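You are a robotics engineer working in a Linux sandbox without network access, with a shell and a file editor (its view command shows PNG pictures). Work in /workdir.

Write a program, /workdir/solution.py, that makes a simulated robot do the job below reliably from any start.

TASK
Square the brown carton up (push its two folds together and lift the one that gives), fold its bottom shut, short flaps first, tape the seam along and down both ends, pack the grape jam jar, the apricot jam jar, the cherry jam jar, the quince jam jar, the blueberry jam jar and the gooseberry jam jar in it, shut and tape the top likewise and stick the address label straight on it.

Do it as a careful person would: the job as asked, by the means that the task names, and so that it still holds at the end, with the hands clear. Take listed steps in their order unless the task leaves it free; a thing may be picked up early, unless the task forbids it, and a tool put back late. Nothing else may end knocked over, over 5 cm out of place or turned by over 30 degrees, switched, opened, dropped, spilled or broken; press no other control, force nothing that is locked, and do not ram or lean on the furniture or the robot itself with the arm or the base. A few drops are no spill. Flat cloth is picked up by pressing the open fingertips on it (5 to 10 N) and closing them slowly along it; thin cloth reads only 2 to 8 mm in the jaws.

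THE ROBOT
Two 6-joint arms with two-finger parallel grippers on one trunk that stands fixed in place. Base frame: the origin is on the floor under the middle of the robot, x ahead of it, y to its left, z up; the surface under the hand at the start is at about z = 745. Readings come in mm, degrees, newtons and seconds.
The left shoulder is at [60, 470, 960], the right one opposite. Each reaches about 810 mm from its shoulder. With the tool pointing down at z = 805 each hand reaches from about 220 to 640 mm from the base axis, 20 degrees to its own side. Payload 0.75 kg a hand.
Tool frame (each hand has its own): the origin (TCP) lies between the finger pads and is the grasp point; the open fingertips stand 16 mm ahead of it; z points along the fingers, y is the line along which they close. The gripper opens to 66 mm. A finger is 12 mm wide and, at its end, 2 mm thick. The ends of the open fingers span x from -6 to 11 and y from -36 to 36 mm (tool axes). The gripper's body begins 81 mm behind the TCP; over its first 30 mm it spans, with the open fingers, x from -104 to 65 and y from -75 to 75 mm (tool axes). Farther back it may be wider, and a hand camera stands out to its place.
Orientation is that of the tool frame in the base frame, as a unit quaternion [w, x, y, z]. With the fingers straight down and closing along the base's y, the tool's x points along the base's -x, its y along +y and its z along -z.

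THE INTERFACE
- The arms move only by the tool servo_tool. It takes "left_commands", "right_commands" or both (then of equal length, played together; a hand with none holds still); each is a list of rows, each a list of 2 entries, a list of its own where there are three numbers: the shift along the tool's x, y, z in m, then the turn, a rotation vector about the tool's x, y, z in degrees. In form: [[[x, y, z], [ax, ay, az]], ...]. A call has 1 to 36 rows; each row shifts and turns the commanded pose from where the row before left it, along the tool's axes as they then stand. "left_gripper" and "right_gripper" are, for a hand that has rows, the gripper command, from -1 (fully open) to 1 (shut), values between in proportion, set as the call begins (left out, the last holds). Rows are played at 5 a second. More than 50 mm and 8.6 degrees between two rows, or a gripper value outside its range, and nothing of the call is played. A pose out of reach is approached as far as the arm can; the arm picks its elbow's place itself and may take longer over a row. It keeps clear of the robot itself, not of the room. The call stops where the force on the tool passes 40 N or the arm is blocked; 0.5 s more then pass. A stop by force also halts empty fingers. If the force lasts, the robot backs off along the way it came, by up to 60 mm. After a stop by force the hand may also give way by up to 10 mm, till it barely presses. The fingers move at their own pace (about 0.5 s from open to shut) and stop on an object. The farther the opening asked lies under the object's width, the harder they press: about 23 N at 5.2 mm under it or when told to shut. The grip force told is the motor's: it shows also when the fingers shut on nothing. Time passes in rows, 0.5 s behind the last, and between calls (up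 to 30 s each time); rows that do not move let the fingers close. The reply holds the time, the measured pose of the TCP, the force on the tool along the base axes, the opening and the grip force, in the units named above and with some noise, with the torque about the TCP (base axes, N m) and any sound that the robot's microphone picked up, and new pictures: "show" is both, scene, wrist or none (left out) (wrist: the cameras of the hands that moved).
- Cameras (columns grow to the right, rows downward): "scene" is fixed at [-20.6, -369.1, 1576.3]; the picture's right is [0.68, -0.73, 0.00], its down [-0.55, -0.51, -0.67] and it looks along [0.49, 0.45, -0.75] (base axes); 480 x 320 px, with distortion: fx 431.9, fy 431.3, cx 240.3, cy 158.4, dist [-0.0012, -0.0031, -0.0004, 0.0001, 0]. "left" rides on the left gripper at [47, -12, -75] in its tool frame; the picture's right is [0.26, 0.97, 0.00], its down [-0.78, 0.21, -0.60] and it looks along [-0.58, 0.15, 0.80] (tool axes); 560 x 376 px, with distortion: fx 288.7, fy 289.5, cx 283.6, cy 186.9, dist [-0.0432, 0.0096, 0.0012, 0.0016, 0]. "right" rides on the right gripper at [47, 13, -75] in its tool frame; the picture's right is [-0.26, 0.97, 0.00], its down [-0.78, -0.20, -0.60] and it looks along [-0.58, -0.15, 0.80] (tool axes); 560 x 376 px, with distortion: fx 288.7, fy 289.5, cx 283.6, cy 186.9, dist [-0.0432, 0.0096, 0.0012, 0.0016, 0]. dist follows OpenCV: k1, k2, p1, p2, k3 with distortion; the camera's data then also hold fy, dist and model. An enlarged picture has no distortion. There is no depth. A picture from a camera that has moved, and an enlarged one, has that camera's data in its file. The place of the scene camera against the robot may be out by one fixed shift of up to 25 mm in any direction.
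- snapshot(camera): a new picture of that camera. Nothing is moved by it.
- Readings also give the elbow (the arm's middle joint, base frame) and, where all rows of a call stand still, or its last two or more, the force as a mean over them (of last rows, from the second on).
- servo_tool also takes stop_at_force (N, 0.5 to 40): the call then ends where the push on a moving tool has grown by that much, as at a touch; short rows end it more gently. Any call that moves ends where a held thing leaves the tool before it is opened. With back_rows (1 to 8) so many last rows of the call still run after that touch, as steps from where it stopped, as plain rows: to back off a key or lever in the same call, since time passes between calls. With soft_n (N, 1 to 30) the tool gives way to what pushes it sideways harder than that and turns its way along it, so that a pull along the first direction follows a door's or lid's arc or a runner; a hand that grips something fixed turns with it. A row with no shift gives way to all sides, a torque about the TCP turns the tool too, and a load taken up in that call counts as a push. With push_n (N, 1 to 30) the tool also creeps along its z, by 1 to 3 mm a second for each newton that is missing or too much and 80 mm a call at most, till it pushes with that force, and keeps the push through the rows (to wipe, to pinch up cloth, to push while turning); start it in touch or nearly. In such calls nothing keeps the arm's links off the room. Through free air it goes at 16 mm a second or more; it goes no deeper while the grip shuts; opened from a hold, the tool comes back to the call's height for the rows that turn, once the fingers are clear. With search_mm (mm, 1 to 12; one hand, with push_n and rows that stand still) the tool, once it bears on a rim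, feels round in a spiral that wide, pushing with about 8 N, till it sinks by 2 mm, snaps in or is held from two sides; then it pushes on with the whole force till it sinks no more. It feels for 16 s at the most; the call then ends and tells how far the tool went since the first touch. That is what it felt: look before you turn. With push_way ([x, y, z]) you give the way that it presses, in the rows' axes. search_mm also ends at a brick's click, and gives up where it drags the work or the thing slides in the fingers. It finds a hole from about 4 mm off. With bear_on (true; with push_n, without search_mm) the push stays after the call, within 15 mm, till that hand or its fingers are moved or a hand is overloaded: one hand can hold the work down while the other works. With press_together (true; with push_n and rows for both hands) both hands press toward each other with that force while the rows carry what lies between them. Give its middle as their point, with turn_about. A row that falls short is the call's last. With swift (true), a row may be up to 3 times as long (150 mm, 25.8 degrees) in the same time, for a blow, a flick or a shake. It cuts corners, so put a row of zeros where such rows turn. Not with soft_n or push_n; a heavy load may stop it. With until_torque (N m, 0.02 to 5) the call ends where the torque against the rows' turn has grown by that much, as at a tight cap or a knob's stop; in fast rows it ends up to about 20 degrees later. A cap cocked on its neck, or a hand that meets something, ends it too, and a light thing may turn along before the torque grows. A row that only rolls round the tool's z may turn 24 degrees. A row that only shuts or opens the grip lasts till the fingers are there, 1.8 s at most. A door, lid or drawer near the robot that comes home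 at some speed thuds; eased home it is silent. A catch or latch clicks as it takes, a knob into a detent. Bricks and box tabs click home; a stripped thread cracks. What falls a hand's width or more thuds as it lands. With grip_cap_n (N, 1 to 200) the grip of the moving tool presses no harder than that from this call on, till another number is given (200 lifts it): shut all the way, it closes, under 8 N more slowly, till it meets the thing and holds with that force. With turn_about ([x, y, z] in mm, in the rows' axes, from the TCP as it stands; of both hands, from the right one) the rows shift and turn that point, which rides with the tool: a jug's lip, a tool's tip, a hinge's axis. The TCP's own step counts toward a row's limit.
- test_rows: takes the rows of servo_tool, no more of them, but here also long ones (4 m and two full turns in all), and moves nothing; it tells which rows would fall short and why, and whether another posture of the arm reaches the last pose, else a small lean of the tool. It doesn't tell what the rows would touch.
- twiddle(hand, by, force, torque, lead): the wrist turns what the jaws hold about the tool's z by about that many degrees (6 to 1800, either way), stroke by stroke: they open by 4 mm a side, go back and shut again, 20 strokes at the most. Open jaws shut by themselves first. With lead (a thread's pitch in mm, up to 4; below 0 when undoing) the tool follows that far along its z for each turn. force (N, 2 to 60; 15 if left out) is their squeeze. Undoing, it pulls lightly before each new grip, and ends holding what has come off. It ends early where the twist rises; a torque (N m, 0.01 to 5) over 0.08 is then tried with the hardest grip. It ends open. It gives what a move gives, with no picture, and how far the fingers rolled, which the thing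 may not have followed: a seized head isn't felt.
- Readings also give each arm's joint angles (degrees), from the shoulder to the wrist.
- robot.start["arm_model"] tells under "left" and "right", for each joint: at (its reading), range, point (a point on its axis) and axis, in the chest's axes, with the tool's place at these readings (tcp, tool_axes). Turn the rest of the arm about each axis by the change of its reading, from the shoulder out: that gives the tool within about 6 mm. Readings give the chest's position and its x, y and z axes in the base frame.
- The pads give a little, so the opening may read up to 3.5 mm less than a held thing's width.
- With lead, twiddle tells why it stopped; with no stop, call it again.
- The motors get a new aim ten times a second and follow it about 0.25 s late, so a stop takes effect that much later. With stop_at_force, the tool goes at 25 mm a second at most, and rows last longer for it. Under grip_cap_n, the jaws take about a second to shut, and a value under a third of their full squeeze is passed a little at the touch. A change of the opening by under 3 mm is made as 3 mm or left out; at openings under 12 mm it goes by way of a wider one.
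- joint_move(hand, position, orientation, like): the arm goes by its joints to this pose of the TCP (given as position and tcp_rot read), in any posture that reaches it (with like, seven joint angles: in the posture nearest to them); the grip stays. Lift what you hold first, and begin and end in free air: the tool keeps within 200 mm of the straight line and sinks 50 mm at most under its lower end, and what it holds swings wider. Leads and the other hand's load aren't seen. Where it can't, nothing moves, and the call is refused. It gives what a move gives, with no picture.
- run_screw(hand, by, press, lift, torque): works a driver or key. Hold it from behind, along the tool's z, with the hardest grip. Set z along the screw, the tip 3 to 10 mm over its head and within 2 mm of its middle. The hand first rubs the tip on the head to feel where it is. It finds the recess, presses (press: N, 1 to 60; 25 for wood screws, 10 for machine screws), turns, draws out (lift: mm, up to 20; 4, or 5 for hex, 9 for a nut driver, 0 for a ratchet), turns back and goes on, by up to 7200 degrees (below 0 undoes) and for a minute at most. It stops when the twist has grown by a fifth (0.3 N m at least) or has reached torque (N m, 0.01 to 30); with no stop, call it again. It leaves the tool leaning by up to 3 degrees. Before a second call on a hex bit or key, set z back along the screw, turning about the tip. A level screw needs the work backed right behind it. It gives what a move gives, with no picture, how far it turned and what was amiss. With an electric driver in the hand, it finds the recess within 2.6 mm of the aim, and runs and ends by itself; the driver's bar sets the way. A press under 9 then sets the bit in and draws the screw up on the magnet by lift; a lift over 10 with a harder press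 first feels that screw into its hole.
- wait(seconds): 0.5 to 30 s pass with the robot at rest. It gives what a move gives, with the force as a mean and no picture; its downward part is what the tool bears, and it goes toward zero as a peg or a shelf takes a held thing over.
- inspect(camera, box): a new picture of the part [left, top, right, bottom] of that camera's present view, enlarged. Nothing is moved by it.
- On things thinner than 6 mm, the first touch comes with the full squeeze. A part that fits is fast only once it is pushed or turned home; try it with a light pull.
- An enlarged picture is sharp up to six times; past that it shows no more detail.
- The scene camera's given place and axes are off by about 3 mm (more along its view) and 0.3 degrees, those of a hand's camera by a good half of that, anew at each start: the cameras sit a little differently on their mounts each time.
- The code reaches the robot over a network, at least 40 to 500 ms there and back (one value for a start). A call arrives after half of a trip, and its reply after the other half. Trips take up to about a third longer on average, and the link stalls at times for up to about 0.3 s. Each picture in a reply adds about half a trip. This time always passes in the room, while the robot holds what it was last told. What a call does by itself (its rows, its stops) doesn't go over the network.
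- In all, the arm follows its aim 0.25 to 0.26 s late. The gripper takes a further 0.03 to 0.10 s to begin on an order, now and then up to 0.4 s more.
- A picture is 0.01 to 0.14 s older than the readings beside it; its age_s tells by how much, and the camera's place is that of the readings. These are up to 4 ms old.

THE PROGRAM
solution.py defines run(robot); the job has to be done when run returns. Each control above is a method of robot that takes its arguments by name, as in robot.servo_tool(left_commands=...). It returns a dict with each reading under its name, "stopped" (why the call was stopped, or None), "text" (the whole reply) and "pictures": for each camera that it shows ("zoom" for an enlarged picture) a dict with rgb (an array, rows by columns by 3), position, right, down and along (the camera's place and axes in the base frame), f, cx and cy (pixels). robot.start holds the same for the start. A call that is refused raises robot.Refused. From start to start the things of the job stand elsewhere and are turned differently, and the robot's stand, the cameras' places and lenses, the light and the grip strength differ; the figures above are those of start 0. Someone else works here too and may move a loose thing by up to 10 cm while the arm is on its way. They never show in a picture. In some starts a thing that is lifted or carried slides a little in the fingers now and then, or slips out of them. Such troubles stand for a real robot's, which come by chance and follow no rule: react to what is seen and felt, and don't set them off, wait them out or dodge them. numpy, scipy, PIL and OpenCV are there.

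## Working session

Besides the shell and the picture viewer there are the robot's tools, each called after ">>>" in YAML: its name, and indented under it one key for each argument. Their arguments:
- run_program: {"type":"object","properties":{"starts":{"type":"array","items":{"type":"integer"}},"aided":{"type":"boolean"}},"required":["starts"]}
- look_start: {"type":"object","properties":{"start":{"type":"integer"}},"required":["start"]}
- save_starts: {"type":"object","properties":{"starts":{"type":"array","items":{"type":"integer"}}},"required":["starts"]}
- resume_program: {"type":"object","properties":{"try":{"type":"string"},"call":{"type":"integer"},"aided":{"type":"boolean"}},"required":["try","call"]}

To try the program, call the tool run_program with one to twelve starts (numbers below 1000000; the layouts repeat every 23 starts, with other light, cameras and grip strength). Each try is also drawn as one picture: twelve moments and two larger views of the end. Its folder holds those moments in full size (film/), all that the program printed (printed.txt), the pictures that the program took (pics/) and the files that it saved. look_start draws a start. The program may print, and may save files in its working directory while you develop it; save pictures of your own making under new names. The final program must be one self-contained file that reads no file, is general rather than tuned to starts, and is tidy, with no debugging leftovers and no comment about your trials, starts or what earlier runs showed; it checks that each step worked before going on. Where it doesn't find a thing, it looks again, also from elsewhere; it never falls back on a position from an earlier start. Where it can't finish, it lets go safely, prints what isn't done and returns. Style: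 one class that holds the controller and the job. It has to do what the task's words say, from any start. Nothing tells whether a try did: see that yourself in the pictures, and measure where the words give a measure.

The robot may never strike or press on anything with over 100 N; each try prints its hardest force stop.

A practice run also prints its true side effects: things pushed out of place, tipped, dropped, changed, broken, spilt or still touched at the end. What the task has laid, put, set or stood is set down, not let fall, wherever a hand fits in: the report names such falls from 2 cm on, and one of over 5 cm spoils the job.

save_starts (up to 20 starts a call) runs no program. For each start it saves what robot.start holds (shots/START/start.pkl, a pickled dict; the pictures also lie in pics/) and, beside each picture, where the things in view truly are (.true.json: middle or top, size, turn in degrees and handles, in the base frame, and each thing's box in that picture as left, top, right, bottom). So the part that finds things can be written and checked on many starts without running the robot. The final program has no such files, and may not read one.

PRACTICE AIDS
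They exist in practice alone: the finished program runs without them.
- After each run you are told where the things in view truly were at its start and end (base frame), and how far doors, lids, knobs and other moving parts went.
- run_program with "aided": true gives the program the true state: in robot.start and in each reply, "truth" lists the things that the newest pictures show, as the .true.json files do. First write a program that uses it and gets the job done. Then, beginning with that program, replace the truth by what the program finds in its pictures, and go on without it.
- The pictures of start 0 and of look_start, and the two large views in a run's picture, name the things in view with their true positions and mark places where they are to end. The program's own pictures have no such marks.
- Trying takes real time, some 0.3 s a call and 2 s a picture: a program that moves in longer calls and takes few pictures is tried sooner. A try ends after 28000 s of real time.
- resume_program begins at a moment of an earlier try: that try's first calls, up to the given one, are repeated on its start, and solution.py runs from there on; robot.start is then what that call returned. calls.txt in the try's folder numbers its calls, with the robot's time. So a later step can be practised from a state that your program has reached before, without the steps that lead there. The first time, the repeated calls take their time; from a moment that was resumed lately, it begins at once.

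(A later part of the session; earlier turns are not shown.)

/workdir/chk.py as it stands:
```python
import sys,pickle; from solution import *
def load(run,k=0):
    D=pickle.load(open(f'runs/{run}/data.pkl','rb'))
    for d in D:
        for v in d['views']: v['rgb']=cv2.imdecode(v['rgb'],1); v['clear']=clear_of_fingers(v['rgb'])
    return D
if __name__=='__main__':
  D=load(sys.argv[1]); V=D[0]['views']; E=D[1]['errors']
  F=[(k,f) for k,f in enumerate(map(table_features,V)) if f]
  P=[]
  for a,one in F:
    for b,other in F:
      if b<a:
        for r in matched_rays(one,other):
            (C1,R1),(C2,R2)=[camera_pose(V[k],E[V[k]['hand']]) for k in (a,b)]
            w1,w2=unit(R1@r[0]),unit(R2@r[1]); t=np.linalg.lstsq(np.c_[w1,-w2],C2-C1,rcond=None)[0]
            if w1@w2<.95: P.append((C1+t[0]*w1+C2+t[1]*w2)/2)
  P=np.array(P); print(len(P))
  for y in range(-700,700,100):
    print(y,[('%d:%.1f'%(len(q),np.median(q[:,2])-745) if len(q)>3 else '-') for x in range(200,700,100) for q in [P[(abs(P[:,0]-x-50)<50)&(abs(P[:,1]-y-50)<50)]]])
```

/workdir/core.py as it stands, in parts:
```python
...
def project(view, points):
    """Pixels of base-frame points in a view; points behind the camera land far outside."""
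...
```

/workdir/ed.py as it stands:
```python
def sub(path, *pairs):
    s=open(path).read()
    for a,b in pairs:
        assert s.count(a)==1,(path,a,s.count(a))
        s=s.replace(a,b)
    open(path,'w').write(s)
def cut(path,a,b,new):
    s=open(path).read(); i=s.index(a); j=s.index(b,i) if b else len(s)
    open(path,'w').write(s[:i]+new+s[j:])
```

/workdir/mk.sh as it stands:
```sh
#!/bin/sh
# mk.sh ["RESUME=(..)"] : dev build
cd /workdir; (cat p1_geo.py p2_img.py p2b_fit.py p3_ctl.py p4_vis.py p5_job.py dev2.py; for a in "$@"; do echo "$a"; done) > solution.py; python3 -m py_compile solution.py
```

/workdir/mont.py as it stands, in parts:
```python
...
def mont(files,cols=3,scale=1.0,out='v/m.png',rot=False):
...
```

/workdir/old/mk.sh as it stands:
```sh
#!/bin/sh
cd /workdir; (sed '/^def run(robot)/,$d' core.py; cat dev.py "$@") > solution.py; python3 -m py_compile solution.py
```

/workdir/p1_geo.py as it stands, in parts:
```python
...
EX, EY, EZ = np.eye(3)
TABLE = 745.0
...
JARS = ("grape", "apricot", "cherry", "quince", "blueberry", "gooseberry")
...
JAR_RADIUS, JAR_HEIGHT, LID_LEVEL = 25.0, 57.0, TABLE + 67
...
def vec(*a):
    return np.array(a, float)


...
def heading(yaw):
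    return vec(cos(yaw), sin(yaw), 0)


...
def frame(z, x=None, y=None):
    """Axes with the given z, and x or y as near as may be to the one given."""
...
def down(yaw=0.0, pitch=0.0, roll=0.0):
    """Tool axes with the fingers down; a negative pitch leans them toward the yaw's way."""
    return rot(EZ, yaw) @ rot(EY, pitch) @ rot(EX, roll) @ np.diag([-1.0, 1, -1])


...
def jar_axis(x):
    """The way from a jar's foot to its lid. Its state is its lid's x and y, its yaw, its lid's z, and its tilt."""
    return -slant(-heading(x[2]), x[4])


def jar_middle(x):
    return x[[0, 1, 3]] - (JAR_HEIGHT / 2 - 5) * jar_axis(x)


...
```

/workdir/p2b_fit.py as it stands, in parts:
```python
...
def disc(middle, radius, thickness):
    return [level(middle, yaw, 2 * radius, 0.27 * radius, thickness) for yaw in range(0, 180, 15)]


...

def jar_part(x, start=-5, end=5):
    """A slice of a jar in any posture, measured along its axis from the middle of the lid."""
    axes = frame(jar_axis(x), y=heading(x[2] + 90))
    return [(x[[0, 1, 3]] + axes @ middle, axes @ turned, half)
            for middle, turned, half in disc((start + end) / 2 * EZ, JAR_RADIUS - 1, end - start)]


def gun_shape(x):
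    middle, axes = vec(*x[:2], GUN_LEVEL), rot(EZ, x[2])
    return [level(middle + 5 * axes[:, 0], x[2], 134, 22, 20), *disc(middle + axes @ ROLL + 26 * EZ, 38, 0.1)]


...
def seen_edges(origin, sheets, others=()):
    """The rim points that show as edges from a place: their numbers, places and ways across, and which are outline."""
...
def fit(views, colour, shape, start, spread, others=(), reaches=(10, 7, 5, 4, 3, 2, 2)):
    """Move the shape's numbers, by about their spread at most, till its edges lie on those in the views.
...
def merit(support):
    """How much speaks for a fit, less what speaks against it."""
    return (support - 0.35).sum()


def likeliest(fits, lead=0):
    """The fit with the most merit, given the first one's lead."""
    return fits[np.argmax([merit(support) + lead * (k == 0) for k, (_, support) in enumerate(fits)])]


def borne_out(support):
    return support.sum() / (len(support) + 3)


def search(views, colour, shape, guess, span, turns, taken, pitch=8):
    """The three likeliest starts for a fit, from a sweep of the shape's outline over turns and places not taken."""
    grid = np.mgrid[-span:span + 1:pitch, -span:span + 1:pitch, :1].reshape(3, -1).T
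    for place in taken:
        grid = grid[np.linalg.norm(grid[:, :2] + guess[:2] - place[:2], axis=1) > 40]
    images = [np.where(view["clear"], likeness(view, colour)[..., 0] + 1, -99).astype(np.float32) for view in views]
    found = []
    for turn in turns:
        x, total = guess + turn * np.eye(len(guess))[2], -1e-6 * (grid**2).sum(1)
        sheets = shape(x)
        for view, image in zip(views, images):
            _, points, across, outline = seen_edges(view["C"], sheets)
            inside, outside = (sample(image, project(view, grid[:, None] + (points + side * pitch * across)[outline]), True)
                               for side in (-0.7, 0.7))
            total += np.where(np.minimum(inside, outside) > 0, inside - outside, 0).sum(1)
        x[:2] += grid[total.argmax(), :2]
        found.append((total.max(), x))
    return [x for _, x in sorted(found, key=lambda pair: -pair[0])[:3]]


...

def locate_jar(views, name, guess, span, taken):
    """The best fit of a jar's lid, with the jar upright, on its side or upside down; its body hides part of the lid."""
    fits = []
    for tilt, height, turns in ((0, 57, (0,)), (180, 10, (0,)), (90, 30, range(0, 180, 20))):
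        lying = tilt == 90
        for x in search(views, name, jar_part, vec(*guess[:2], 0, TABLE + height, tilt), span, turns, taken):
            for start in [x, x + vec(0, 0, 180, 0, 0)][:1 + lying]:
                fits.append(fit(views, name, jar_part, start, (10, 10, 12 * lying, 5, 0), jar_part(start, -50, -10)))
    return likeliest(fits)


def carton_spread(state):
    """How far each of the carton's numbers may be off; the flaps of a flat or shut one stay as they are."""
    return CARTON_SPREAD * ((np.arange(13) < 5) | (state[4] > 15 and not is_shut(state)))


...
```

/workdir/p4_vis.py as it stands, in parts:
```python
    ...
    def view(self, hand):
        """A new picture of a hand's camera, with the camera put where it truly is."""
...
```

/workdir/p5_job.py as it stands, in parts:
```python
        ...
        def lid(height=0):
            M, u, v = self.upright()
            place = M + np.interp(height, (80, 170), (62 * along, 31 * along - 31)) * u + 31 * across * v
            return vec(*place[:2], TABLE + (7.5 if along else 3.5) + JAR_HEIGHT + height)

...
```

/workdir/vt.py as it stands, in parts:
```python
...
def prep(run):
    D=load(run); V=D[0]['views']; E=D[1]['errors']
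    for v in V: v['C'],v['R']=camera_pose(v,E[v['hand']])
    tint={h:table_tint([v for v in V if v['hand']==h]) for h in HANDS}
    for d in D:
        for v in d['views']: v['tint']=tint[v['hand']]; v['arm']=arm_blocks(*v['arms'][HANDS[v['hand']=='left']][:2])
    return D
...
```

```bash
cd /workdir && ls runs | tail -30 | tr '\n' ' '; ls runs/126_start186; grep -l "held thing left" runs/1[12]*/log.txt | tr '\n' ' '
```

```text
122_start89 122_start90 122_start91 123_start80 124_start80 125_start107 125_start113 125_start120 125_start143 125_start166 125_start97 126_start184 126_start185 126_start186 126_start189 126_start190 126_start192 126_start194 126_start199 126_start200 126_start202 126_start206 126_start212 127_start5 128_start0 128_start13 128_start2 128_start20 128_start5 128_start9 calls.txt
data.pkl
film
film.png
log.txt
pics
printed.txt
solution.py
st.pkl
```

```bash
cd /workdir && for d in runs/126_*; do echo "== $d: $(tail -n1 $d/printed.txt | cut -c1-150)"; grep -E "TROUBLE" $d/log.txt | cut -c1-170 | head -5; done
```

```text
== runs/126_start184: The parcel is done.
TROUBLE take_gun:1898/move:1017/play:1013/check:982 stopped in row 7 (right hand): the held thing left the tool; the commanded pose is now the measured one call 586
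== runs/126_start185: The parcel is done.
TROUBLE wrapped:2495/pack:2167/confirm_thing:1379/check_place:1365 the apricot isn't where it was call 388
== runs/126_start186: Not done: packing the gooseberry jam jar; shutting and taping its top; sticking the label on
TROUBLE pack:2176/move:1017/play:1013/check:982 stopped in row 5 (left hand): the held thing left the tool; the commanded pose is now the measured one call 471
TROUBLE wrapped:2495/pack:2167/confirm_thing:1379/check_place:1365 the gooseberry isn't where it was call 486
TROUBLE wrapped:2495/pack:2172 the jaws missed the gooseberry jam jar call 502
TROUBLE wrapped:2495/pack:2167/confirm_thing:1379/check_place:1365 the gooseberry isn't where it was call 515
TROUBLE wrapped:2495/pack:2172 the jaws missed the gooseberry jam jar call 534
== runs/126_start189: EXC shutting and taping its bottom KeyError('enough')
TROUBLE take_gun:1886/go:1186 the right arm finds no free way call 265
TROUBLE draw_off:2282/move:1017/play:1013/check:982 the right hand fell short call 267
TROUBLE draw_off:2282/move:1017/play:1013/check:982 the right hand fell short call 269
TROUBLE take_gun:1886/go:1186 the right arm finds no free way call 277
TROUBLE draw_off:2282/move:1017/play:1013/check:982 the right hand fell short call 279
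== runs/126_start190: The parcel is done.
TROUBLE open_up:1540/move:1017/play:1013/check:982 the right hand fell short call 93
== runs/126_start192: The parcel is done.
== runs/126_start194: The parcel is done.
TROUBLE pack:2176/move:1017/play:1013/check:982 stopped in row 6 (left hand): the held thing left the tool; the commanded pose is now the measured one call 403
== runs/126_start199: The parcel is done.
== runs/126_start200: The parcel is done.
== runs/126_start202: Not done: shutting and taping its bottom; turning it over; packing the grape jam jar; packing the apricot jam jar; packing the cherry jam jar; packing
TROUBLE crease_short_flaps:1733/roll_flap:1718/confirm:1373/check_place:1365 the carton isn't where it was call 178
TROUBLE crease_short_flaps:1733/roll_flap:1718/confirm:1373/check_place:1365 the carton isn't where it was call 233
TROUBLE crease_short_flaps:1733/roll_flap:1718/confirm:1373/check_place:1365 the carton isn't where it was call 296
TROUBLE shove:1667/clasp:1640/confirm:1373/check_place:1365 the carton isn't where it was call 311
TROUBLE wrapped:2495/close_end:2038/centre:1677/shove:1666 the hands have no room round the carton call 321
== runs/126_start206: The parcel is done.
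== runs/126_start212: EXC shutting and taping its bottom KeyError('enough')
TROUBLE crease_short_flaps:1742/go:1181/swing:1083/check:982 stopped (right hand): the arm was blocked (hand on the other arm); the commanded pose is now the measured one
TROUBLE take_gun:1886/go:1186 the right arm finds no free way call 316
TROUBLE draw_off:2282/move:1017/play:1013/check:982 the right hand fell short call 318
TROUBLE take_gun:1886/go:1186 the right arm finds no free way call 326
TROUBLE draw_off:2282/move:1017/play:1013/check:982 the right hand fell short call 328
```

```bash
cd /workdir && cat > t68.py <<'E'
from vt import *
import glob
D=prep('126_start186'); ims=[]
for d in D:
    if d['kind']=='sight' and d['name']=='gooseberry' and d['n']>471:
        v=d['views'][0]; c=project(v,vec(*d['found'])).astype(int).clip(-200,700)
        ims.append(cv2.resize(cv2.copyMakeBorder(v['rgb'][...,::-1],300,500,300,300,0)[c[1]+300-70:c[1]+300+70,c[0]+300-70:c[0]+300+70][::-1,::-1],None,fx=1.5,fy=1.5,interpolation=cv2.INTER_CUBIC))
mont(ims[:5],5,1,'v/m.png')
E
python3 t68.py; grep -h "^.jars" runs/1[12]*/log.txt | grep -oE "t[0-9]+" | sort | uniq -c | sort -rn | head -20 | tr '\n' ' '
```

```text
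    404 t0 
```

View /workdir/v/m.png

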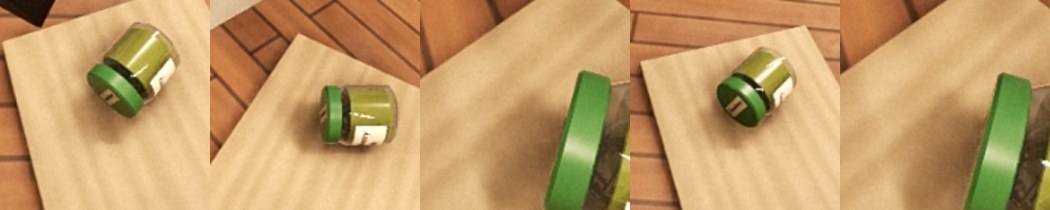

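```bash
cd /workdir && cat > t69.py <<'E'
from vt import *
import sys
S=pickle.load(open('/tmp/jars.pkl','rb'))
def part(x,start,end,radius=24):
    axes = frame(jar_axis(x), y=heading(x[2] + 90))
    return [(x[[0, 1, 3]] + axes @ middle, axes @ turned, half) for middle, turned, half in disc((start + end) / 2 * EZ, radius, end - start)]
def shape(x): return part(x,-5,5)+(part(x,-49,-48,21) if x[4]>135 else [])
def loc(views,name,guess,span,taken):
    fits=[]
    for tilt, height, turns in ((0, 57, (0,)), (180, 10, (0,)), (90, 30, range(0, 180, 20))):
        lying = tilt == 90
        starts=search(views, name, shape, vec(*guess[:2], 0, TABLE + height, tilt), span, turns, taken)
        if tilt==180:
            starts+=search(views, name, jar_part, vec(*guess[:2], 0, TABLE + height, tilt), span, turns, taken)
            starts+=[vec(*fits[0][0][:3],TABLE+height,180)]
        for x in starts:
            for start in [x, x + vec(0, 0, 180, 0, 0)][:1 + lying]:
                fits.append(fit(views, name, shape, start, (10, 10, 12 * lying, 5, 0), part(start, -46, -10,23)))
    return fits
seen=set()
for s in S:
    t=s['true']
    if not t or len(s['views'])<3: continue
    key=(s['run'],s['name'],round(t['tilt']/90))
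    if key in seen: continue
    seen.add(key)
    if len(sys.argv)>1 and round(t['tilt']/90)*90!=int(sys.argv[1]): continue
    V=s['views'][:4]; c=vec(*t['centre']); taken=[p for n,p in s['places'].items() if n in JARS and n!=s['name']]
    F=loc(V,s['name'],c+vec(30,-40,0),200,taken); x,sup=likeliest(F)
    o=''
    if t['tilt']>170:
        x0=vec(*c[:2],0,c[2]-23.5,180); y,su=fit(V,s['name'],shape,x0,(10,10,0,5,0),part(x0,-46,-10,23)); o='| true %.2f m%.0f %s'%(borne_out(su),merit(su),(jar_middle(y)-c).round())
    ok=abs(x[4]-t['tilt'])<20 and np.linalg.norm(jar_middle(x)-c)<9
    print('ok ' if ok else 'BAD',key,len(V),'tilt',x[4],'%.2f m%.0f'%(borne_out(sup),merit(sup)),(jar_middle(x)-c).round(),o,flush=True)
E
time python3 t69.py 180
```

```text
ok  (2, 'cherry', 2) 3 tilt 180.0 0.83 m57 [ 1. -1. -2.] | true 0.85 m58 [ 1. -1. -3.]
BAD (2, 'blueberry', 2) 4 tilt 90.0 0.07 m-10 [188.  97.   2.] | true 0.51 m26 [-2. -1. -2.]
ok  (2, 'gooseberry', 2) 3 tilt 180.0 0.48 m16 [ 5. -1. -4.] | true 0.49 m17 [ 2.  0. -0.]
ok  (5, 'quince', 2) 4 tilt 180.0 0.78 m68 [ 1. -3. -0.] | true 0.79 m68 [ 1. -3. -1.]
ok  (5, 'gooseberry', 2) 4 tilt 180.0 0.52 m26 [ 1. -2. -2.] | true 0.52 m27 [-1. -3.  0.]
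ok  (9, 'apricot', 2) 4 tilt 180.0 0.69 m54 [-3. -3.  1.] | true 0.71 m55 [-2. -2. -0.]
ok  (9, 'quince', 2) 4 tilt 180.0 0.63 m33 [-2. -1. -3.] | true 0.59 m29 [-2.  0. -1.]
ok  (9, 'gooseberry', 2) 3 tilt 180.0 0.43 m10 [-1. -3. -4.] | true 0.41 m8 [-1. -2. -0.]
ok  (13, 'grape', 2) 4 tilt 180.0 0.52 m10 [3. 2. 6.] | true 0.54 m10 [5. 2. 2.]
ok  (20, 'grape', 2) 4 tilt 180.0 0.43 m13 [7. 0. 2.] | true 0.50 m24 [ 2. -0. -2.]
BAD (20, 'apricot', 2) 4 tilt 90.0 0.53 m10 [ 241. -167.    2.] | true 0.50 m22 [ 4.  2. -2.]
ok  (20, 'cherry', 2) 3 tilt 180.0 0.69 m40 [ 5.  2. -4.] | true 0.68 m39 [ 4.  2. -3.]
BAD (20, 'blueberry', 2) 4 tilt 90.0 0.26 m-6 [ -9. -15.   2.] | true 0.53 m28 [ 3. -0. -2.]
real	0m11.344s
user	0m9.690s
sys	0m1.861s
```

```bash
cd /workdir && python3 - <<'E'
from ed import *
sub('p2b_fit.py',
('''def search(views, colour, shape, guess, span, turns, taken, pitch=8):''','''def search(views, colour, shape, guess, span, turns, taken, cover=lambda x: (), pitch=8):'''),
('''seen_edges(view["C"], sheets)
            inside''','''seen_edges(view["C"], sheets, cover(x))
            inside'''))
cut('p2b_fit.py','def jar_part(','def gun_shape','''def jar_part(x, start=-5, end=5, radius=JAR_RADIUS - 1):
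    """A slice of a jar in any posture, measured along its axis from the middle of the lid."""
    axes = frame(jar_axis(x), y=heading(x[2] + 90))
    return [(x[[0, 1, 3]] + axes @ middle, axes @ turned, half)
            for middle, turned, half in disc((start + end) / 2 * EZ, radius, end - start)]


def jar_shape(x):
    """The lid, and of a jar that is upside down also the jam at its foot."""
    return jar_part(x) + (jar_part(x, -49, -48, 21) if x[4] > 135 else [])


def jar_body(x):
    return jar_part(x, -46, -10, 23)


''')
cut('p2b_fit.py','def locate_jar(','def carton_spread','''def locate_jar(views, name, guess, span, taken):
    """The best fit of a jar that stands upright, lies on its side or is upside down."""
    def starts(shape, tilt, height, turns=(0,), **options):
        return search(views, name, shape, vec(*guess[:2], 0, TABLE + height, tilt), span, turns, taken, **options)

    lying = starts(jar_part, 90, 30, range(0, 180, 20))
    every = [*starts(jar_part, 0, 57), *lying, *[x + vec(0, 0, 180, 0, 0) for x in lying],
             *starts(jar_shape, 180, 10), *starts(jar_part, 180, 8, cover=jar_body, pitch=5)]
    return likeliest([fit(views, name, jar_shape, x, (10, 10, 12 * (x[4] == 90), 5, 0), jar_body(x)) for x in every])


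''')
E
./mk.sh; head -5 chk.py | cut -c1-200; python3 - <<'E'
import re
s=open('/workdir/t69.py').read()
s=s.replace("F=loc(V,s['name'],c+vec(30,-40,0),200,taken); x,sup=likeliest(F)","x,sup=locate_jar(V,s['name'],c+vec(30,-40,0),200,taken)")
open('/workdir/t69.py','w').write(s)
E
time python3 t69.py | cut -c1-80
```

```text
import sys,pickle; from solution import *
def load(run,k=0):
    D=pickle.load(open(f'runs/{run}/data.pkl','rb'))
    for d in D:
        for v in d['views']: v['rgb']=cv2.imdecode(v['rgb'],1); v['clear']=clear_of_fingers(v['rgb'])
BAD (0, 'grape', 1) 3 tilt 90.0 0.71 m28 [  8. -52.   1.] 
ok  (0, 'grape', 0) 3 tilt 0.0 0.89 m42 [ 4. -5. -0.] 
ok  (2, 'grape', 0) 3 tilt 0.0 0.86 m39 [ 1. -1. -1.] 
ok  (2, 'apricot', 1) 4 tilt 90.0 0.81 m34 [ 0. -3.  3.] 
ok  (2, 'apricot', 0) 3 tilt 0.0 0.88 m41 [ 1. -2.  3.] 
ok  (2, 'cherry', 2) 3 tilt 180.0 0.83 m57 [ 1. -1. -2.] | true 0.85 m58 [ 1. -1
ok  (2, 'quince', 1) 3 tilt 90.0 0.84 m33 [ 1. -1.  2.] 
ok  (2, 'quince', 0) 3 tilt 0.0 0.93 m44 [ 1. -2.  1.] 
BAD (2, 'blueberry', 2) 4 tilt 90.0 0.07 m-10 [188.  97.   2.] | true 0.51 m26 [
ok  (2, 'blueberry', 1) 4 tilt 90.0 0.77 m36 [-0.  0. -0.] 
BAD (2, 'blueberry', 0) 3 tilt 180.0 0.70 m41 [ 0. -2.  4.] 
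BAD (2, 'gooseberry', 1) 3 tilt 90.0 0.66 m25 [  6. -49.  -2.] 
ok  (2, 'gooseberry', 2) 3 tilt 180.0 0.48 m16 [ 5. -1. -4.] | true 0.49 m17 [ 2
ok  (2, 'gooseberry', 0) 3 tilt 0.0 0.87 m40 [ 2. -2. -2.] 
ok  (5, 'grape', 1) 3 tilt 90.0 0.83 m30 [ 3. -3. -0.] 
ok  (5, 'grape', 0) 3 tilt 0.0 0.87 m40 [ 1. -4.  0.] 
ok  (5, 'apricot', 0) 3 tilt 0.0 0.81 m36 [ 2. -3.  1.] 
BAD (5, 'cherry', 1) 4 tilt 90.0 0.57 m24 [39. 10.  5.] 
ok  (5, 'cherry', 0) 3 tilt 0.0 0.93 m45 [ 3. -3.  0.] 
ok  (5, 'quince', 2) 4 tilt 180.0 0.78 m68 [ 1. -3. -1.] | true 0.79 m68 [ 1. -3
ok  (5, 'blueberry', 1) 4 tilt 90.0 0.73 m40 [ 4. -3.  2.] 
BAD (5, 'blueberry', 0) 3 tilt 180.0 0.67 m38 [ 3. -4.  3.] 
ok  (5, 'gooseberry', 2) 4 tilt 180.0 0.52 m26 [ 2. -3. -3.] | true 0.52 m27 [-1
ok  (5, 'gooseberry', 1) 3 tilt 90.0 0.83 m34 [ 4. -2.  0.] 
ok  (5, 'gooseberry', 0) 3 tilt 0.0 0.90 m43 [ 4. -4.  0.] 
ok  (9, 'grape', 1) 3 tilt 90.0 0.79 m33 [-0. -3.  1.] 
ok  (9, 'grape', 0) 3 tilt 0.0 0.76 m32 [-1. -3.  0.] 
ok  (9, 'apricot', 2) 4 tilt 180.0 0.69 m53 [-3. -3.  1.] | true 0.71 m55 [-2. -
ok  (9, 'cherry', 1) 4 tilt 90.0 0.75 m29 [-1. -3. -1.] 
ok  (9, 'cherry', 0) 3 tilt 0.0 0.91 m43 [-1. -2. -1.] 
ok  (9, 'quince', 2) 4 tilt 180.0 0.63 m33 [-2. -1. -3.] | true 0.59 m29 [-2.  0
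ok  (9, 'blueberry', 1) 3 tilt 90.0 0.68 m24 [-3.  4. -4.] 
BAD (9, 'blueberry', 0) 4 tilt 180.0 0.66 m48 [-2. -2.  3.] 
ok  (9, 'gooseberry', 2) 3 tilt 180.0 0.43 m10 [-1. -3. -4.] | true 0.41 m8 [-1.
ok  (9, 'gooseberry', 1) 4 tilt 90.0 0.69 m34 [-3. -0. -2.] 
BAD (9, 'gooseberry', 0) 3 tilt 180.0 0.68 m38 [-2. -2.  2.] 
ok  (13, 'grape', 2) 4 tilt 180.0 0.52 m10 [3. 2. 6.] | true 0.54 m10 [5. 2. 2.]
ok  (20, 'grape', 2) 4 tilt 180.0 0.53 m29 [ 3.  1. -0.] | true 0.50 m24 [ 2. -0
ok  (20, 'grape', 1) 3 tilt 90.0 0.75 m34 [ 5. -2.  3.] 
BAD (20, 'grape', 0) 3 tilt 180.0 0.66 m37 [2. 3. 3.] 
BAD (20, 'apricot', 1) 4 tilt 0.0 0.53 m10 [ 185. -243.   -2.] 
BAD (20, 'apricot', 2) 4 tilt 90.0 0.53 m10 [ 241. -167.    2.] | true 0.50 m22 
ok  (20, 'cherry', 2) 3 tilt 180.0 0.69 m40 [ 5.  2. -4.] | true 0.68 m39 [ 4.  
ok  (20, 'quince', 1) 3 tilt 90.0 0.86 m35 [ 4.  2. -0.] 
ok  (20, 'quince', 0) 3 tilt 0.0 0.93 m44 [5. 2. 1.] 
ok  (20, 'blueberry', 2) 4 tilt 180.0 0.54 m30 [3. 1. 0.] | true 0.53 m28 [ 3. -
ok  (20, 'blueberry', 1) 3 tilt 90.0 0.75 m34 [ 5. -0.  2.] 
BAD (20, 'blueberry', 0) 3 tilt 180.0 0.62 m31 [2. 2. 3.] 
ok  (20, 'gooseberry', 1) 4 tilt 90.0 0.76 m35 [ 5.  2. -3.] 
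BAD (20, 'gooseberry', 0) 3 tilt 180.0 0.67 m37 [6. 3. 2.] 
real	0m38.467s
user	0m31.381s
sys	0m7.249s
```

```bash
cd /workdir && cat > t70.py <<'E'
from vt import *
import solution
S=pickle.load(open('/tmp/jars.pkl','rb')); OUT=[]; seen=set()
solution.likeliest=lambda f,l=0:f
for s in S:
    t=s['true']
    if not t or len(s['views'])<3: continue
    key=(s['run'],s['name'],round(t['tilt']/90))
    if key in seen: continue
    seen.add(key)
    V=s['views'][:4]; c=vec(*t['centre']); taken=[p for n,p in s['places'].items() if n in JARS and n!=s['name']]
    F=locate_jar(V,s['name'],c+vec(30,-40,0),200,taken)
    OUT.append((key,[(abs(x[4]-t['tilt'])<20 and np.linalg.norm(jar_middle(x)-c)<10,x,su,jar_middle(x)-c) for x,su in F]))
pickle.dump(OUT,open('/tmp/jf.pkl','wb'))
E
python3 t70.py; cat > t71.py <<'E'
from vt import *
O=pickle.load(open('/tmp/jf.pkl','rb'))
for th in (.35,.45,.5,.55,.6,.65):
    print(th,[(k,) for k,F in O if not max(F,key=lambda f:(f[2]-th).sum())[0]])
print('mean',[k for k,F in O if not max(F,key=lambda f:borne_out(f[2]))[0]])
for k,F in O:
    if not max(F,key=lambda f:borne_out(f[2]))[0] or not max(F,key=lambda f:(f[2]-.35).sum())[0]:
        print(k,' | '.join('%s t%.0f %.2f/%d d%.0f'%('*' if f[0] else '',f[1][4],borne_out(f[2]),len(f[2]),np.linalg.norm(f[3])) for f in sorted(F,key=lambda f:-borne_out(f[2]))[:5]))
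E
python3 t71.py
```

```text
0.35 [((0, 'grape', 1),), ((2, 'blueberry', 2),), ((2, 'blueberry', 0),), ((2, 'gooseberry', 1),), ((5, 'cherry', 1),), ((5, 'blueberry', 0),), ((9, 'blueberry', 0),), ((9, 'gooseberry', 0),), ((20, 'grape', 0),), ((20, 'apricot', 1),), ((20, 'apricot', 2),), ((20, 'blueberry', 0),), ((20, 'gooseberry', 0),)]
0.45 [((2, 'blueberry', 2),), ((2, 'blueberry', 0),), ((5, 'cherry', 1),), ((9, 'blueberry', 0),), ((9, 'gooseberry', 0),), ((20, 'grape', 0),), ((20, 'apricot', 1),), ((20, 'apricot', 2),), ((20, 'blueberry', 0),)]
0.5 [((2, 'blueberry', 2),), ((5, 'cherry', 1),), ((9, 'blueberry', 0),), ((9, 'gooseberry', 0),), ((20, 'grape', 0),), ((20, 'apricot', 1),), ((20, 'apricot', 2),), ((20, 'blueberry', 0),)]
0.55 [((2, 'blueberry', 2),), ((5, 'cherry', 1),), ((9, 'blueberry', 0),), ((9, 'gooseberry', 0),), ((13, 'grape', 2),), ((20, 'grape', 0),), ((20, 'apricot', 1),), ((20, 'apricot', 2),), ((20, 'blueberry', 1),), ((20, 'blueberry', 0),)]
0.6 [((2, 'blueberry', 2),), ((5, 'cherry', 1),), ((9, 'gooseberry', 0),), ((13, 'grape', 2),), ((20, 'grape', 1),), ((20, 'grape', 0),), ((20, 'apricot', 1),), ((20, 'apricot', 2),), ((20, 'blueberry', 1),), ((20, 'blueberry', 0),)]
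0.65 [((2, 'blueberry', 2),), ((5, 'cherry', 1),), ((9, 'gooseberry', 2),), ((13, 'grape', 2),), ((20, 'grape', 1),), ((20, 'grape', 0),), ((20, 'apricot', 1),), ((20, 'apricot', 2),), ((20, 'blueberry', 1),), ((20, 'blueberry', 0),)]
mean [(2, 'blueberry', 2), (5, 'cherry', 1), (20, 'grape', 1), (20, 'grape', 0), (20, 'apricot', 1), (20, 'apricot', 2), (20, 'blueberry', 1), (20, 'blueberry', 0)]
(0, 'grape', 1) * t90 0.83/53 d5 | * t90 0.79/56 d8 |  t90 0.72/62 d52 |  t90 0.71/72 d52 | * t90 0.60/56 d7
(2, 'blueberry', 2)  t180 0.20/95 d254 |  t180 0.18/110 d228 |  t90 0.17/71 d239 |  t0 0.15/64 d224 |  t90 0.15/61 d257
(2, 'blueberry', 0) * t0 0.83/72 d2 |  t180 0.70/111 d5 |  t90 0.56/66 d43 |  t90 0.56/82 d45 |  t90 0.55/43 d3
(2, 'gooseberry', 1) * t90 0.76/52 d1 |  t90 0.66/74 d49 | * t90 0.62/62 d7 |  t90 0.60/62 d53 |  t90 0.51/66 d54
(5, 'cherry', 1)  t90 0.57/105 d40 |  t90 0.56/86 d28 |  t90 0.54/111 d30 |  t90 0.53/82 d10 |  t90 0.51/81 d19
(5, 'blueberry', 0) * t0 0.81/72 d5 |  t180 0.67/111 d6 |  t90 0.50/73 d50 |  t90 0.49/54 d24 |  t90 0.48/73 d59
(9, 'blueberry', 0) * t0 0.71/96 d5 |  t180 0.66/150 d4 |  t90 0.54/90 d39 |  t90 0.51/105 d39 |  t90 0.49/84 d39
(9, 'gooseberry', 0) * t0 0.72/72 d3 |  t180 0.68/109 d4 |  t90 0.45/64 d49 |  t90 0.41/61 d25 |  t90 0.38/50 d27
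(20, 'grape', 1)  t90 0.80/62 d43 |  t90 0.78/54 d42 | * t90 0.75/80 d6 | * t90 0.72/68 d7 |  t90 0.46/72 d25
(20, 'grape', 0)  t180 0.66/110 d4 | * t0 0.63/72 d6 |  t90 0.53/72 d45 |  t90 0.52/52 d10 |  t90 0.50/78 d45
(20, 'apricot', 1)  t0 0.53/45 d305 |  t180 0.29/142 d57 |  t180 0.29/96 d294 |  t90 0.28/51 d143 |  t90 0.26/61 d178
(20, 'apricot', 2)  t90 0.56/39 d282 |  t90 0.53/46 d293 |  t90 0.53/42 d285 |  t180 0.50/52 d281 |  t90 0.40/53 d166
(20, 'blueberry', 1)  t90 0.81/62 d42 |  t90 0.79/57 d41 | * t90 0.75/79 d6 | * t90 0.70/65 d8 |  t90 0.62/72 d12
(20, 'blueberry', 0)  t180 0.62/110 d4 | * t0 0.57/72 d9 |  t90 0.52/64 d13 |  t90 0.50/65 d40 |  t90 0.45/73 d42
(20, 'gooseberry', 0) * t0 0.79/72 d6 |  t180 0.67/111 d6 |  t90 0.48/70 d53 |  t90 0.48/44 d9 |  t90 0.44/46 d14
```

```bash
cd /workdir && cat > t72.py <<'E'
from vt import *
import sys
S=pickle.load(open('/tmp/jars.pkl','rb')); O=dict(pickle.load(open('/tmp/jf.pkl','rb'))); seen=set(); OUT=[]
def whole(x): return jar_part(x)+[b for s in (-49,-38,-27) for b in jar_part(x,s,s+11,21.5)]
for s in S:
    t=s['true']
    if not t or len(s['views'])<3: continue
    key=(s['run'],s['name'],round(t['tilt']/90))
    if key in seen: continue
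    seen.add(key)
    V=s['views'][:4]; c=vec(*t['centre']); F=[]
    for ok,x,su,e in O[key]:
        if borne_out(su)<.35: continue
        y,s2=fit(V,s['name'],whole,x,(3,3,4*(x[4]==90),2,0),reaches=(3,2))
        F.append((abs(y[4]-t['tilt'])<20 and np.linalg.norm(jar_middle(y)-c)<10,y,s2,jar_middle(y)-c,su))
    if F: OUT.append((key,F))
for th in (.2,.3,.35,.45,.5):
    print(th,[(k,) for k,F in OUT if not max(F,key=lambda f:(f[2]-th).sum())[0]])
print('mean',[k for k,F in OUT if not max(F,key=lambda f:borne_out(f[2]))[0]])
print('sum',[k for k,F in OUT if not max(F,key=lambda f:borne_out(f[2])+borne_out(f[4]))[0]])
for k,F in OUT:
    if k[0]==20 or not max(F,key=lambda f:borne_out(f[2]))[0] or not max(F,key=lambda f:(f[2]-.35).sum())[0]:
        print(k,' | '.join('%s t%.0f %.2f/%d d%.0f'%('*' if f[0] else '',f[1][4],borne_out(f[2]),len(f[2]),np.linalg.norm(f[3])) for f in sorted(F,key=lambda f:-borne_out(f[2]))[:4]))
E
time python3 t72.py
```

```text
0.2 [((0, 'grape', 0),), ((2, 'grape', 0),), ((2, 'quince', 0),), ((2, 'blueberry', 0),), ((5, 'grape', 0),), ((5, 'cherry', 1),), ((5, 'cherry', 0),), ((5, 'blueberry', 0),), ((5, 'gooseberry', 2),), ((5, 'gooseberry', 0),), ((9, 'grape', 1),), ((9, 'grape', 0),), ((9, 'blueberry', 1),), ((9, 'blueberry', 0),), ((9, 'gooseberry', 0),), ((20, 'grape', 0),), ((20, 'apricot', 1),), ((20, 'apricot', 2),), ((20, 'quince', 0),), ((20, 'blueberry', 0),), ((20, 'gooseberry', 0),)]
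0.3 [((0, 'grape', 0),), ((2, 'grape', 0),), ((2, 'quince', 0),), ((2, 'blueberry', 0),), ((5, 'grape', 0),), ((5, 'cherry', 1),), ((5, 'cherry', 0),), ((5, 'blueberry', 0),), ((5, 'gooseberry', 2),), ((5, 'gooseberry', 0),), ((9, 'grape', 1),), ((9, 'grape', 0),), ((9, 'blueberry', 1),), ((9, 'blueberry', 0),), ((9, 'gooseberry', 0),), ((20, 'grape', 0),), ((20, 'apricot', 1),), ((20, 'apricot', 2),), ((20, 'quince', 0),), ((20, 'blueberry', 0),), ((20, 'gooseberry', 0),)]
0.35 [((0, 'grape', 0),), ((2, 'quince', 0),), ((2, 'blueberry', 0),), ((5, 'grape', 0),), ((5, 'cherry', 1),), ((5, 'cherry', 0),), ((5, 'blueberry', 0),), ((5, 'gooseberry', 2),), ((5, 'gooseberry', 0),), ((9, 'grape', 1),), ((9, 'grape', 0),), ((9, 'blueberry', 0),), ((9, 'gooseberry', 0),), ((20, 'grape', 0),), ((20, 'apricot', 1),), ((20, 'apricot', 2),), ((20, 'quince', 0),), ((20, 'blueberry', 0),), ((20, 'gooseberry', 0),)]
0.45 [((0, 'grape', 0),), ((2, 'quince', 0),), ((2, 'blueberry', 0),), ((5, 'grape', 0),), ((5, 'cherry', 1),), ((5, 'cherry', 0),), ((5, 'blueberry', 0),), ((5, 'gooseberry', 2),), ((5, 'gooseberry', 0),), ((9, 'grape', 0),), ((9, 'blueberry', 1),), ((9, 'blueberry', 0),), ((9, 'gooseberry', 0),), ((20, 'grape', 0),), ((20, 'apricot', 1),), ((20, 'apricot', 2),), ((20, 'quince', 0),), ((20, 'blueberry', 0),), ((20, 'gooseberry', 0),)]
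0.5 [((0, 'grape', 0),), ((2, 'quince', 0),), ((2, 'blueberry', 0),), ((5, 'grape', 0),), ((5, 'cherry', 1),), ((5, 'cherry', 0),), ((5, 'blueberry', 0),), ((5, 'gooseberry', 2),), ((5, 'gooseberry', 0),), ((9, 'grape', 0),), ((9, 'blueberry', 1),), ((9, 'blueberry', 0),), ((9, 'gooseberry', 0),), ((20, 'grape', 0),), ((20, 'apricot', 1),), ((20, 'apricot', 2),), ((20, 'quince', 0),), ((20, 'blueberry', 0),), ((20, 'gooseberry', 0),)]
mean [(0, 'grape', 0), (2, 'quince', 0), (2, 'blueberry', 0), (5, 'grape', 0), (5, 'cherry', 1), (5, 'cherry', 0), (5, 'blueberry', 0), (5, 'gooseberry', 2), (5, 'gooseberry', 0), (9, 'grape', 0), (9, 'blueberry', 0), (9, 'gooseberry', 0), (20, 'grape', 0), (20, 'apricot', 1), (20, 'apricot', 2), (20, 'quince', 0), (20, 'blueberry', 0), (20, 'gooseberry', 0)]
sum [(5, 'cherry', 1), (9, 'blueberry', 0), (9, 'gooseberry', 0), (20, 'grape', 0), (20, 'apricot', 1), (20, 'apricot', 2), (20, 'blueberry', 0)]
(0, 'grape', 0)  t180 0.69/122 d8 | * t0 0.65/120 d7 |  t90 0.43/171 d4 |  t90 0.40/191 d7
(2, 'quince', 0)  t180 0.69/124 d7 | * t0 0.68/118 d3 |  t90 0.43/171 d8 |  t90 0.40/182 d38
(2, 'blueberry', 0)  t180 0.69/118 d5 | * t0 0.66/117 d2 |  t90 0.45/192 d3 |  t90 0.45/171 d10
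(5, 'grape', 0)  t180 0.69/118 d7 | * t0 0.68/120 d5 |  t90 0.45/173 d5 |  t90 0.44/190 d4
(5, 'cherry', 1)  t180 0.41/161 d11 |  t90 0.40/228 d19 |  t90 0.40/246 d26 | * t90 0.38/258 d10
(5, 'cherry', 0)  t180 0.72/124 d7 | * t0 0.71/119 d4 |  t90 0.46/185 d12 |  t90 0.42/164 d7
(5, 'blueberry', 0)  t180 0.66/117 d6 | * t0 0.65/118 d5 |  t90 0.50/196 d16 |  t90 0.36/176 d46
(5, 'gooseberry', 2)  t0 0.48/157 d5 | * t180 0.44/159 d4 | * t180 0.39/157 d6
(5, 'gooseberry', 0)  t180 0.68/118 d8 | * t0 0.67/120 d6 |  t90 0.44/174 d11 |  t90 0.43/163 d13
(9, 'grape', 1) * t90 0.51/178 d3 |  t90 0.50/208 d44 |  t90 0.47/198 d10 | * t90 0.42/167 d6
(9, 'grape', 0)  t180 0.64/125 d5 | * t0 0.56/122 d4 |  t90 0.37/191 d7 |  t90 0.34/210 d40
(9, 'blueberry', 0)  t180 0.64/159 d4 | * t0 0.52/157 d5 |  t90 0.39/193 d9 |  t90 0.36/211 d10
(9, 'gooseberry', 0)  t180 0.63/119 d4 | * t0 0.57/118 d3 |  t90 0.35/187 d25 |  t90 0.34/184 d27
(20, 'grape', 2) * t180 0.48/162 d4 | * t180 0.43/161 d7
(20, 'grape', 1) * t90 0.57/171 d7 | * t90 0.51/175 d6 |  t90 0.44/193 d24 |  t90 0.40/174 d43
(20, 'grape', 0)  t180 0.62/119 d5 | * t0 0.49/116 d5 |  t90 0.41/166 d38 |  t90 0.37/158 d10
(20, 'apricot', 1)  t0 0.34/116 d305
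(20, 'apricot', 2)  t90 0.45/63 d282 |  t180 0.42/66 d281 |  t90 0.39/118 d293 |  t90 0.27/123 d285
(20, 'cherry', 2) * t180 0.55/123 d7 |  t0 0.41/120 d7 |  t90 0.34/157 d9 |  t90 0.31/167 d9
(20, 'quince', 1) * t90 0.66/171 d5 | * t90 0.61/156 d4 |  t180 0.42/115 d16 |  t180 0.41/118 d12
(20, 'quince', 0)  t180 0.69/120 d8 | * t0 0.69/118 d6 |  t90 0.44/159 d4 |  t90 0.40/176 d7
(20, 'blueberry', 2) * t180 0.50/163 d4
(20, 'blueberry', 1) * t90 0.56/168 d6 | * t90 0.49/172 d8 |  t90 0.42/161 d41 |  t90 0.41/167 d11
(20, 'blueberry', 0)  t180 0.57/120 d5 | * t0 0.47/119 d9 |  t90 0.42/177 d13 |  t90 0.37/195 d3
(20, 'gooseberry', 1) * t90 0.47/211 d6 | * t90 0.46/219 d4 | * t90 0.44/209 d10 |  t0 0.39/155 d9
(20, 'gooseberry', 0)  t180 0.65/122 d7 | * t0 0.59/120 d6 |  t90 0.42/183 d9 |  t90 0.34/166 d14
real	0m12.242s
user	0m11.509s
sys	0m0.924s
```

```bash
cd /workdir && python3 - <<'E'
from ed import *
cut('p2b_fit.py','def jar_shape(','def gun_shape','''def jam_shape(x):
    return [sheet for start in (-49, -38, -27) for sheet in jar_part(x, start, start + 11, 21.5)]


def jar_shape(x):
    return jar_part(x) + jam_shape(x)


''')
cut('p2b_fit.py','def locate_jar(','def carton_spread','''def locate_jar(views, name, guess, span, taken):
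    """The state of a jar that stands upright, lies on its side or is upside down, and how well it is borne out."""
    def starts(shape, tilt, height, turns=(0,), **options):
        return search(views, name, shape, vec(*guess[:2], 0, TABLE + height, tilt), span, turns, taken, **options)

    def fitted(x):
        spread = vec(10, 10, 12 * (x[4] == 90), 5, 0)
        x, lid = fit(views, name, jar_part, x, spread, jar_part(x, -46, -10, 23))
        x, whole = fit(views, name, jar_shape, x, spread / 3, reaches=(3, 2))
        return x, (borne_out(lid) + borne_out(whole)) / 2

    lying = starts(jar_part, 90, 30, range(0, 180, 20))
    every = [*starts(jar_part, 0, 57), *lying, *[x + vec(0, 0, 180, 0, 0) for x in lying],
             *starts(jar_shape, 180, 10), *starts(jar_part, 180, 8, cover=jam_shape, pitch=5)]
    return max(map(fitted, every), key=lambda found: found[1])


''')
E
./mk.sh; cat > t73.py <<'E'
from vt import *
S=pickle.load(open('/tmp/jars.pkl','rb')); seen=set(); good=[]
for s in S:
    t=s['true']
    if not t or len(s['views'])<3: continue
    key=(s['run'],s['name'],round(t['tilt']/90))
    if key in seen: continue
    seen.add(key)
    V=s['views'][:4]; c=vec(*t['centre']); taken=[p for n,p in s['places'].items() if n in JARS and n!=s['name']]
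    x,q=locate_jar(V,s['name'],c+vec(30,-40,0),200,taken)
    if abs(x[4]-t['tilt'])<20 and np.linalg.norm(jar_middle(x)-c)<10: good.append((key[2],round(q,2)))
    else: print('BAD',key,x[4],round(q,2),(jar_middle(x)-c).round(),c)
print(len(good),[sorted(float(q) for k,q in good if k==i) for i in range(3)])
E
time python3 t73.py
```

```text
BAD (2, 'blueberry', 2) 180.0 0.23 [230. 108.   3.] [351. 456. 773.]
BAD (5, 'cherry', 1) 90.0 0.46 [ 18. -21.   5.] [343. 380. 770.]
BAD (13, 'grape', 2) 180.0 0.52 [10.  0.  7.] [524. 369. 773.]
BAD (20, 'apricot', 1) 0.0 0.44 [ 185. -243.   -3.] [546. 294. 780.]
BAD (20, 'apricot', 2) 90.0 0.5 [ 237. -152.    4.] [539. 149. 773.]
BAD (20, 'cherry', 2) 180.0 0.5 [10. -1. -2.] [537. 249. 783.]
44 [[0.52, 0.56, 0.62, 0.65, 0.66, 0.69, 0.73, 0.74, 0.75, 0.76, 0.77, 0.77, 0.78, 0.79, 0.79, 0.81, 0.81, 0.81, 0.82], [0.54, 0.57, 0.61, 0.64, 0.65, 0.65, 0.66, 0.66, 0.67, 0.68, 0.68, 0.69, 0.71, 0.72, 0.73, 0.76], [0.38, 0.43, 0.47, 0.48, 0.51, 0.51, 0.61, 0.64, 0.71]]
real	0m49.423s
user	0m42.950s
sys	0m6.696s
```

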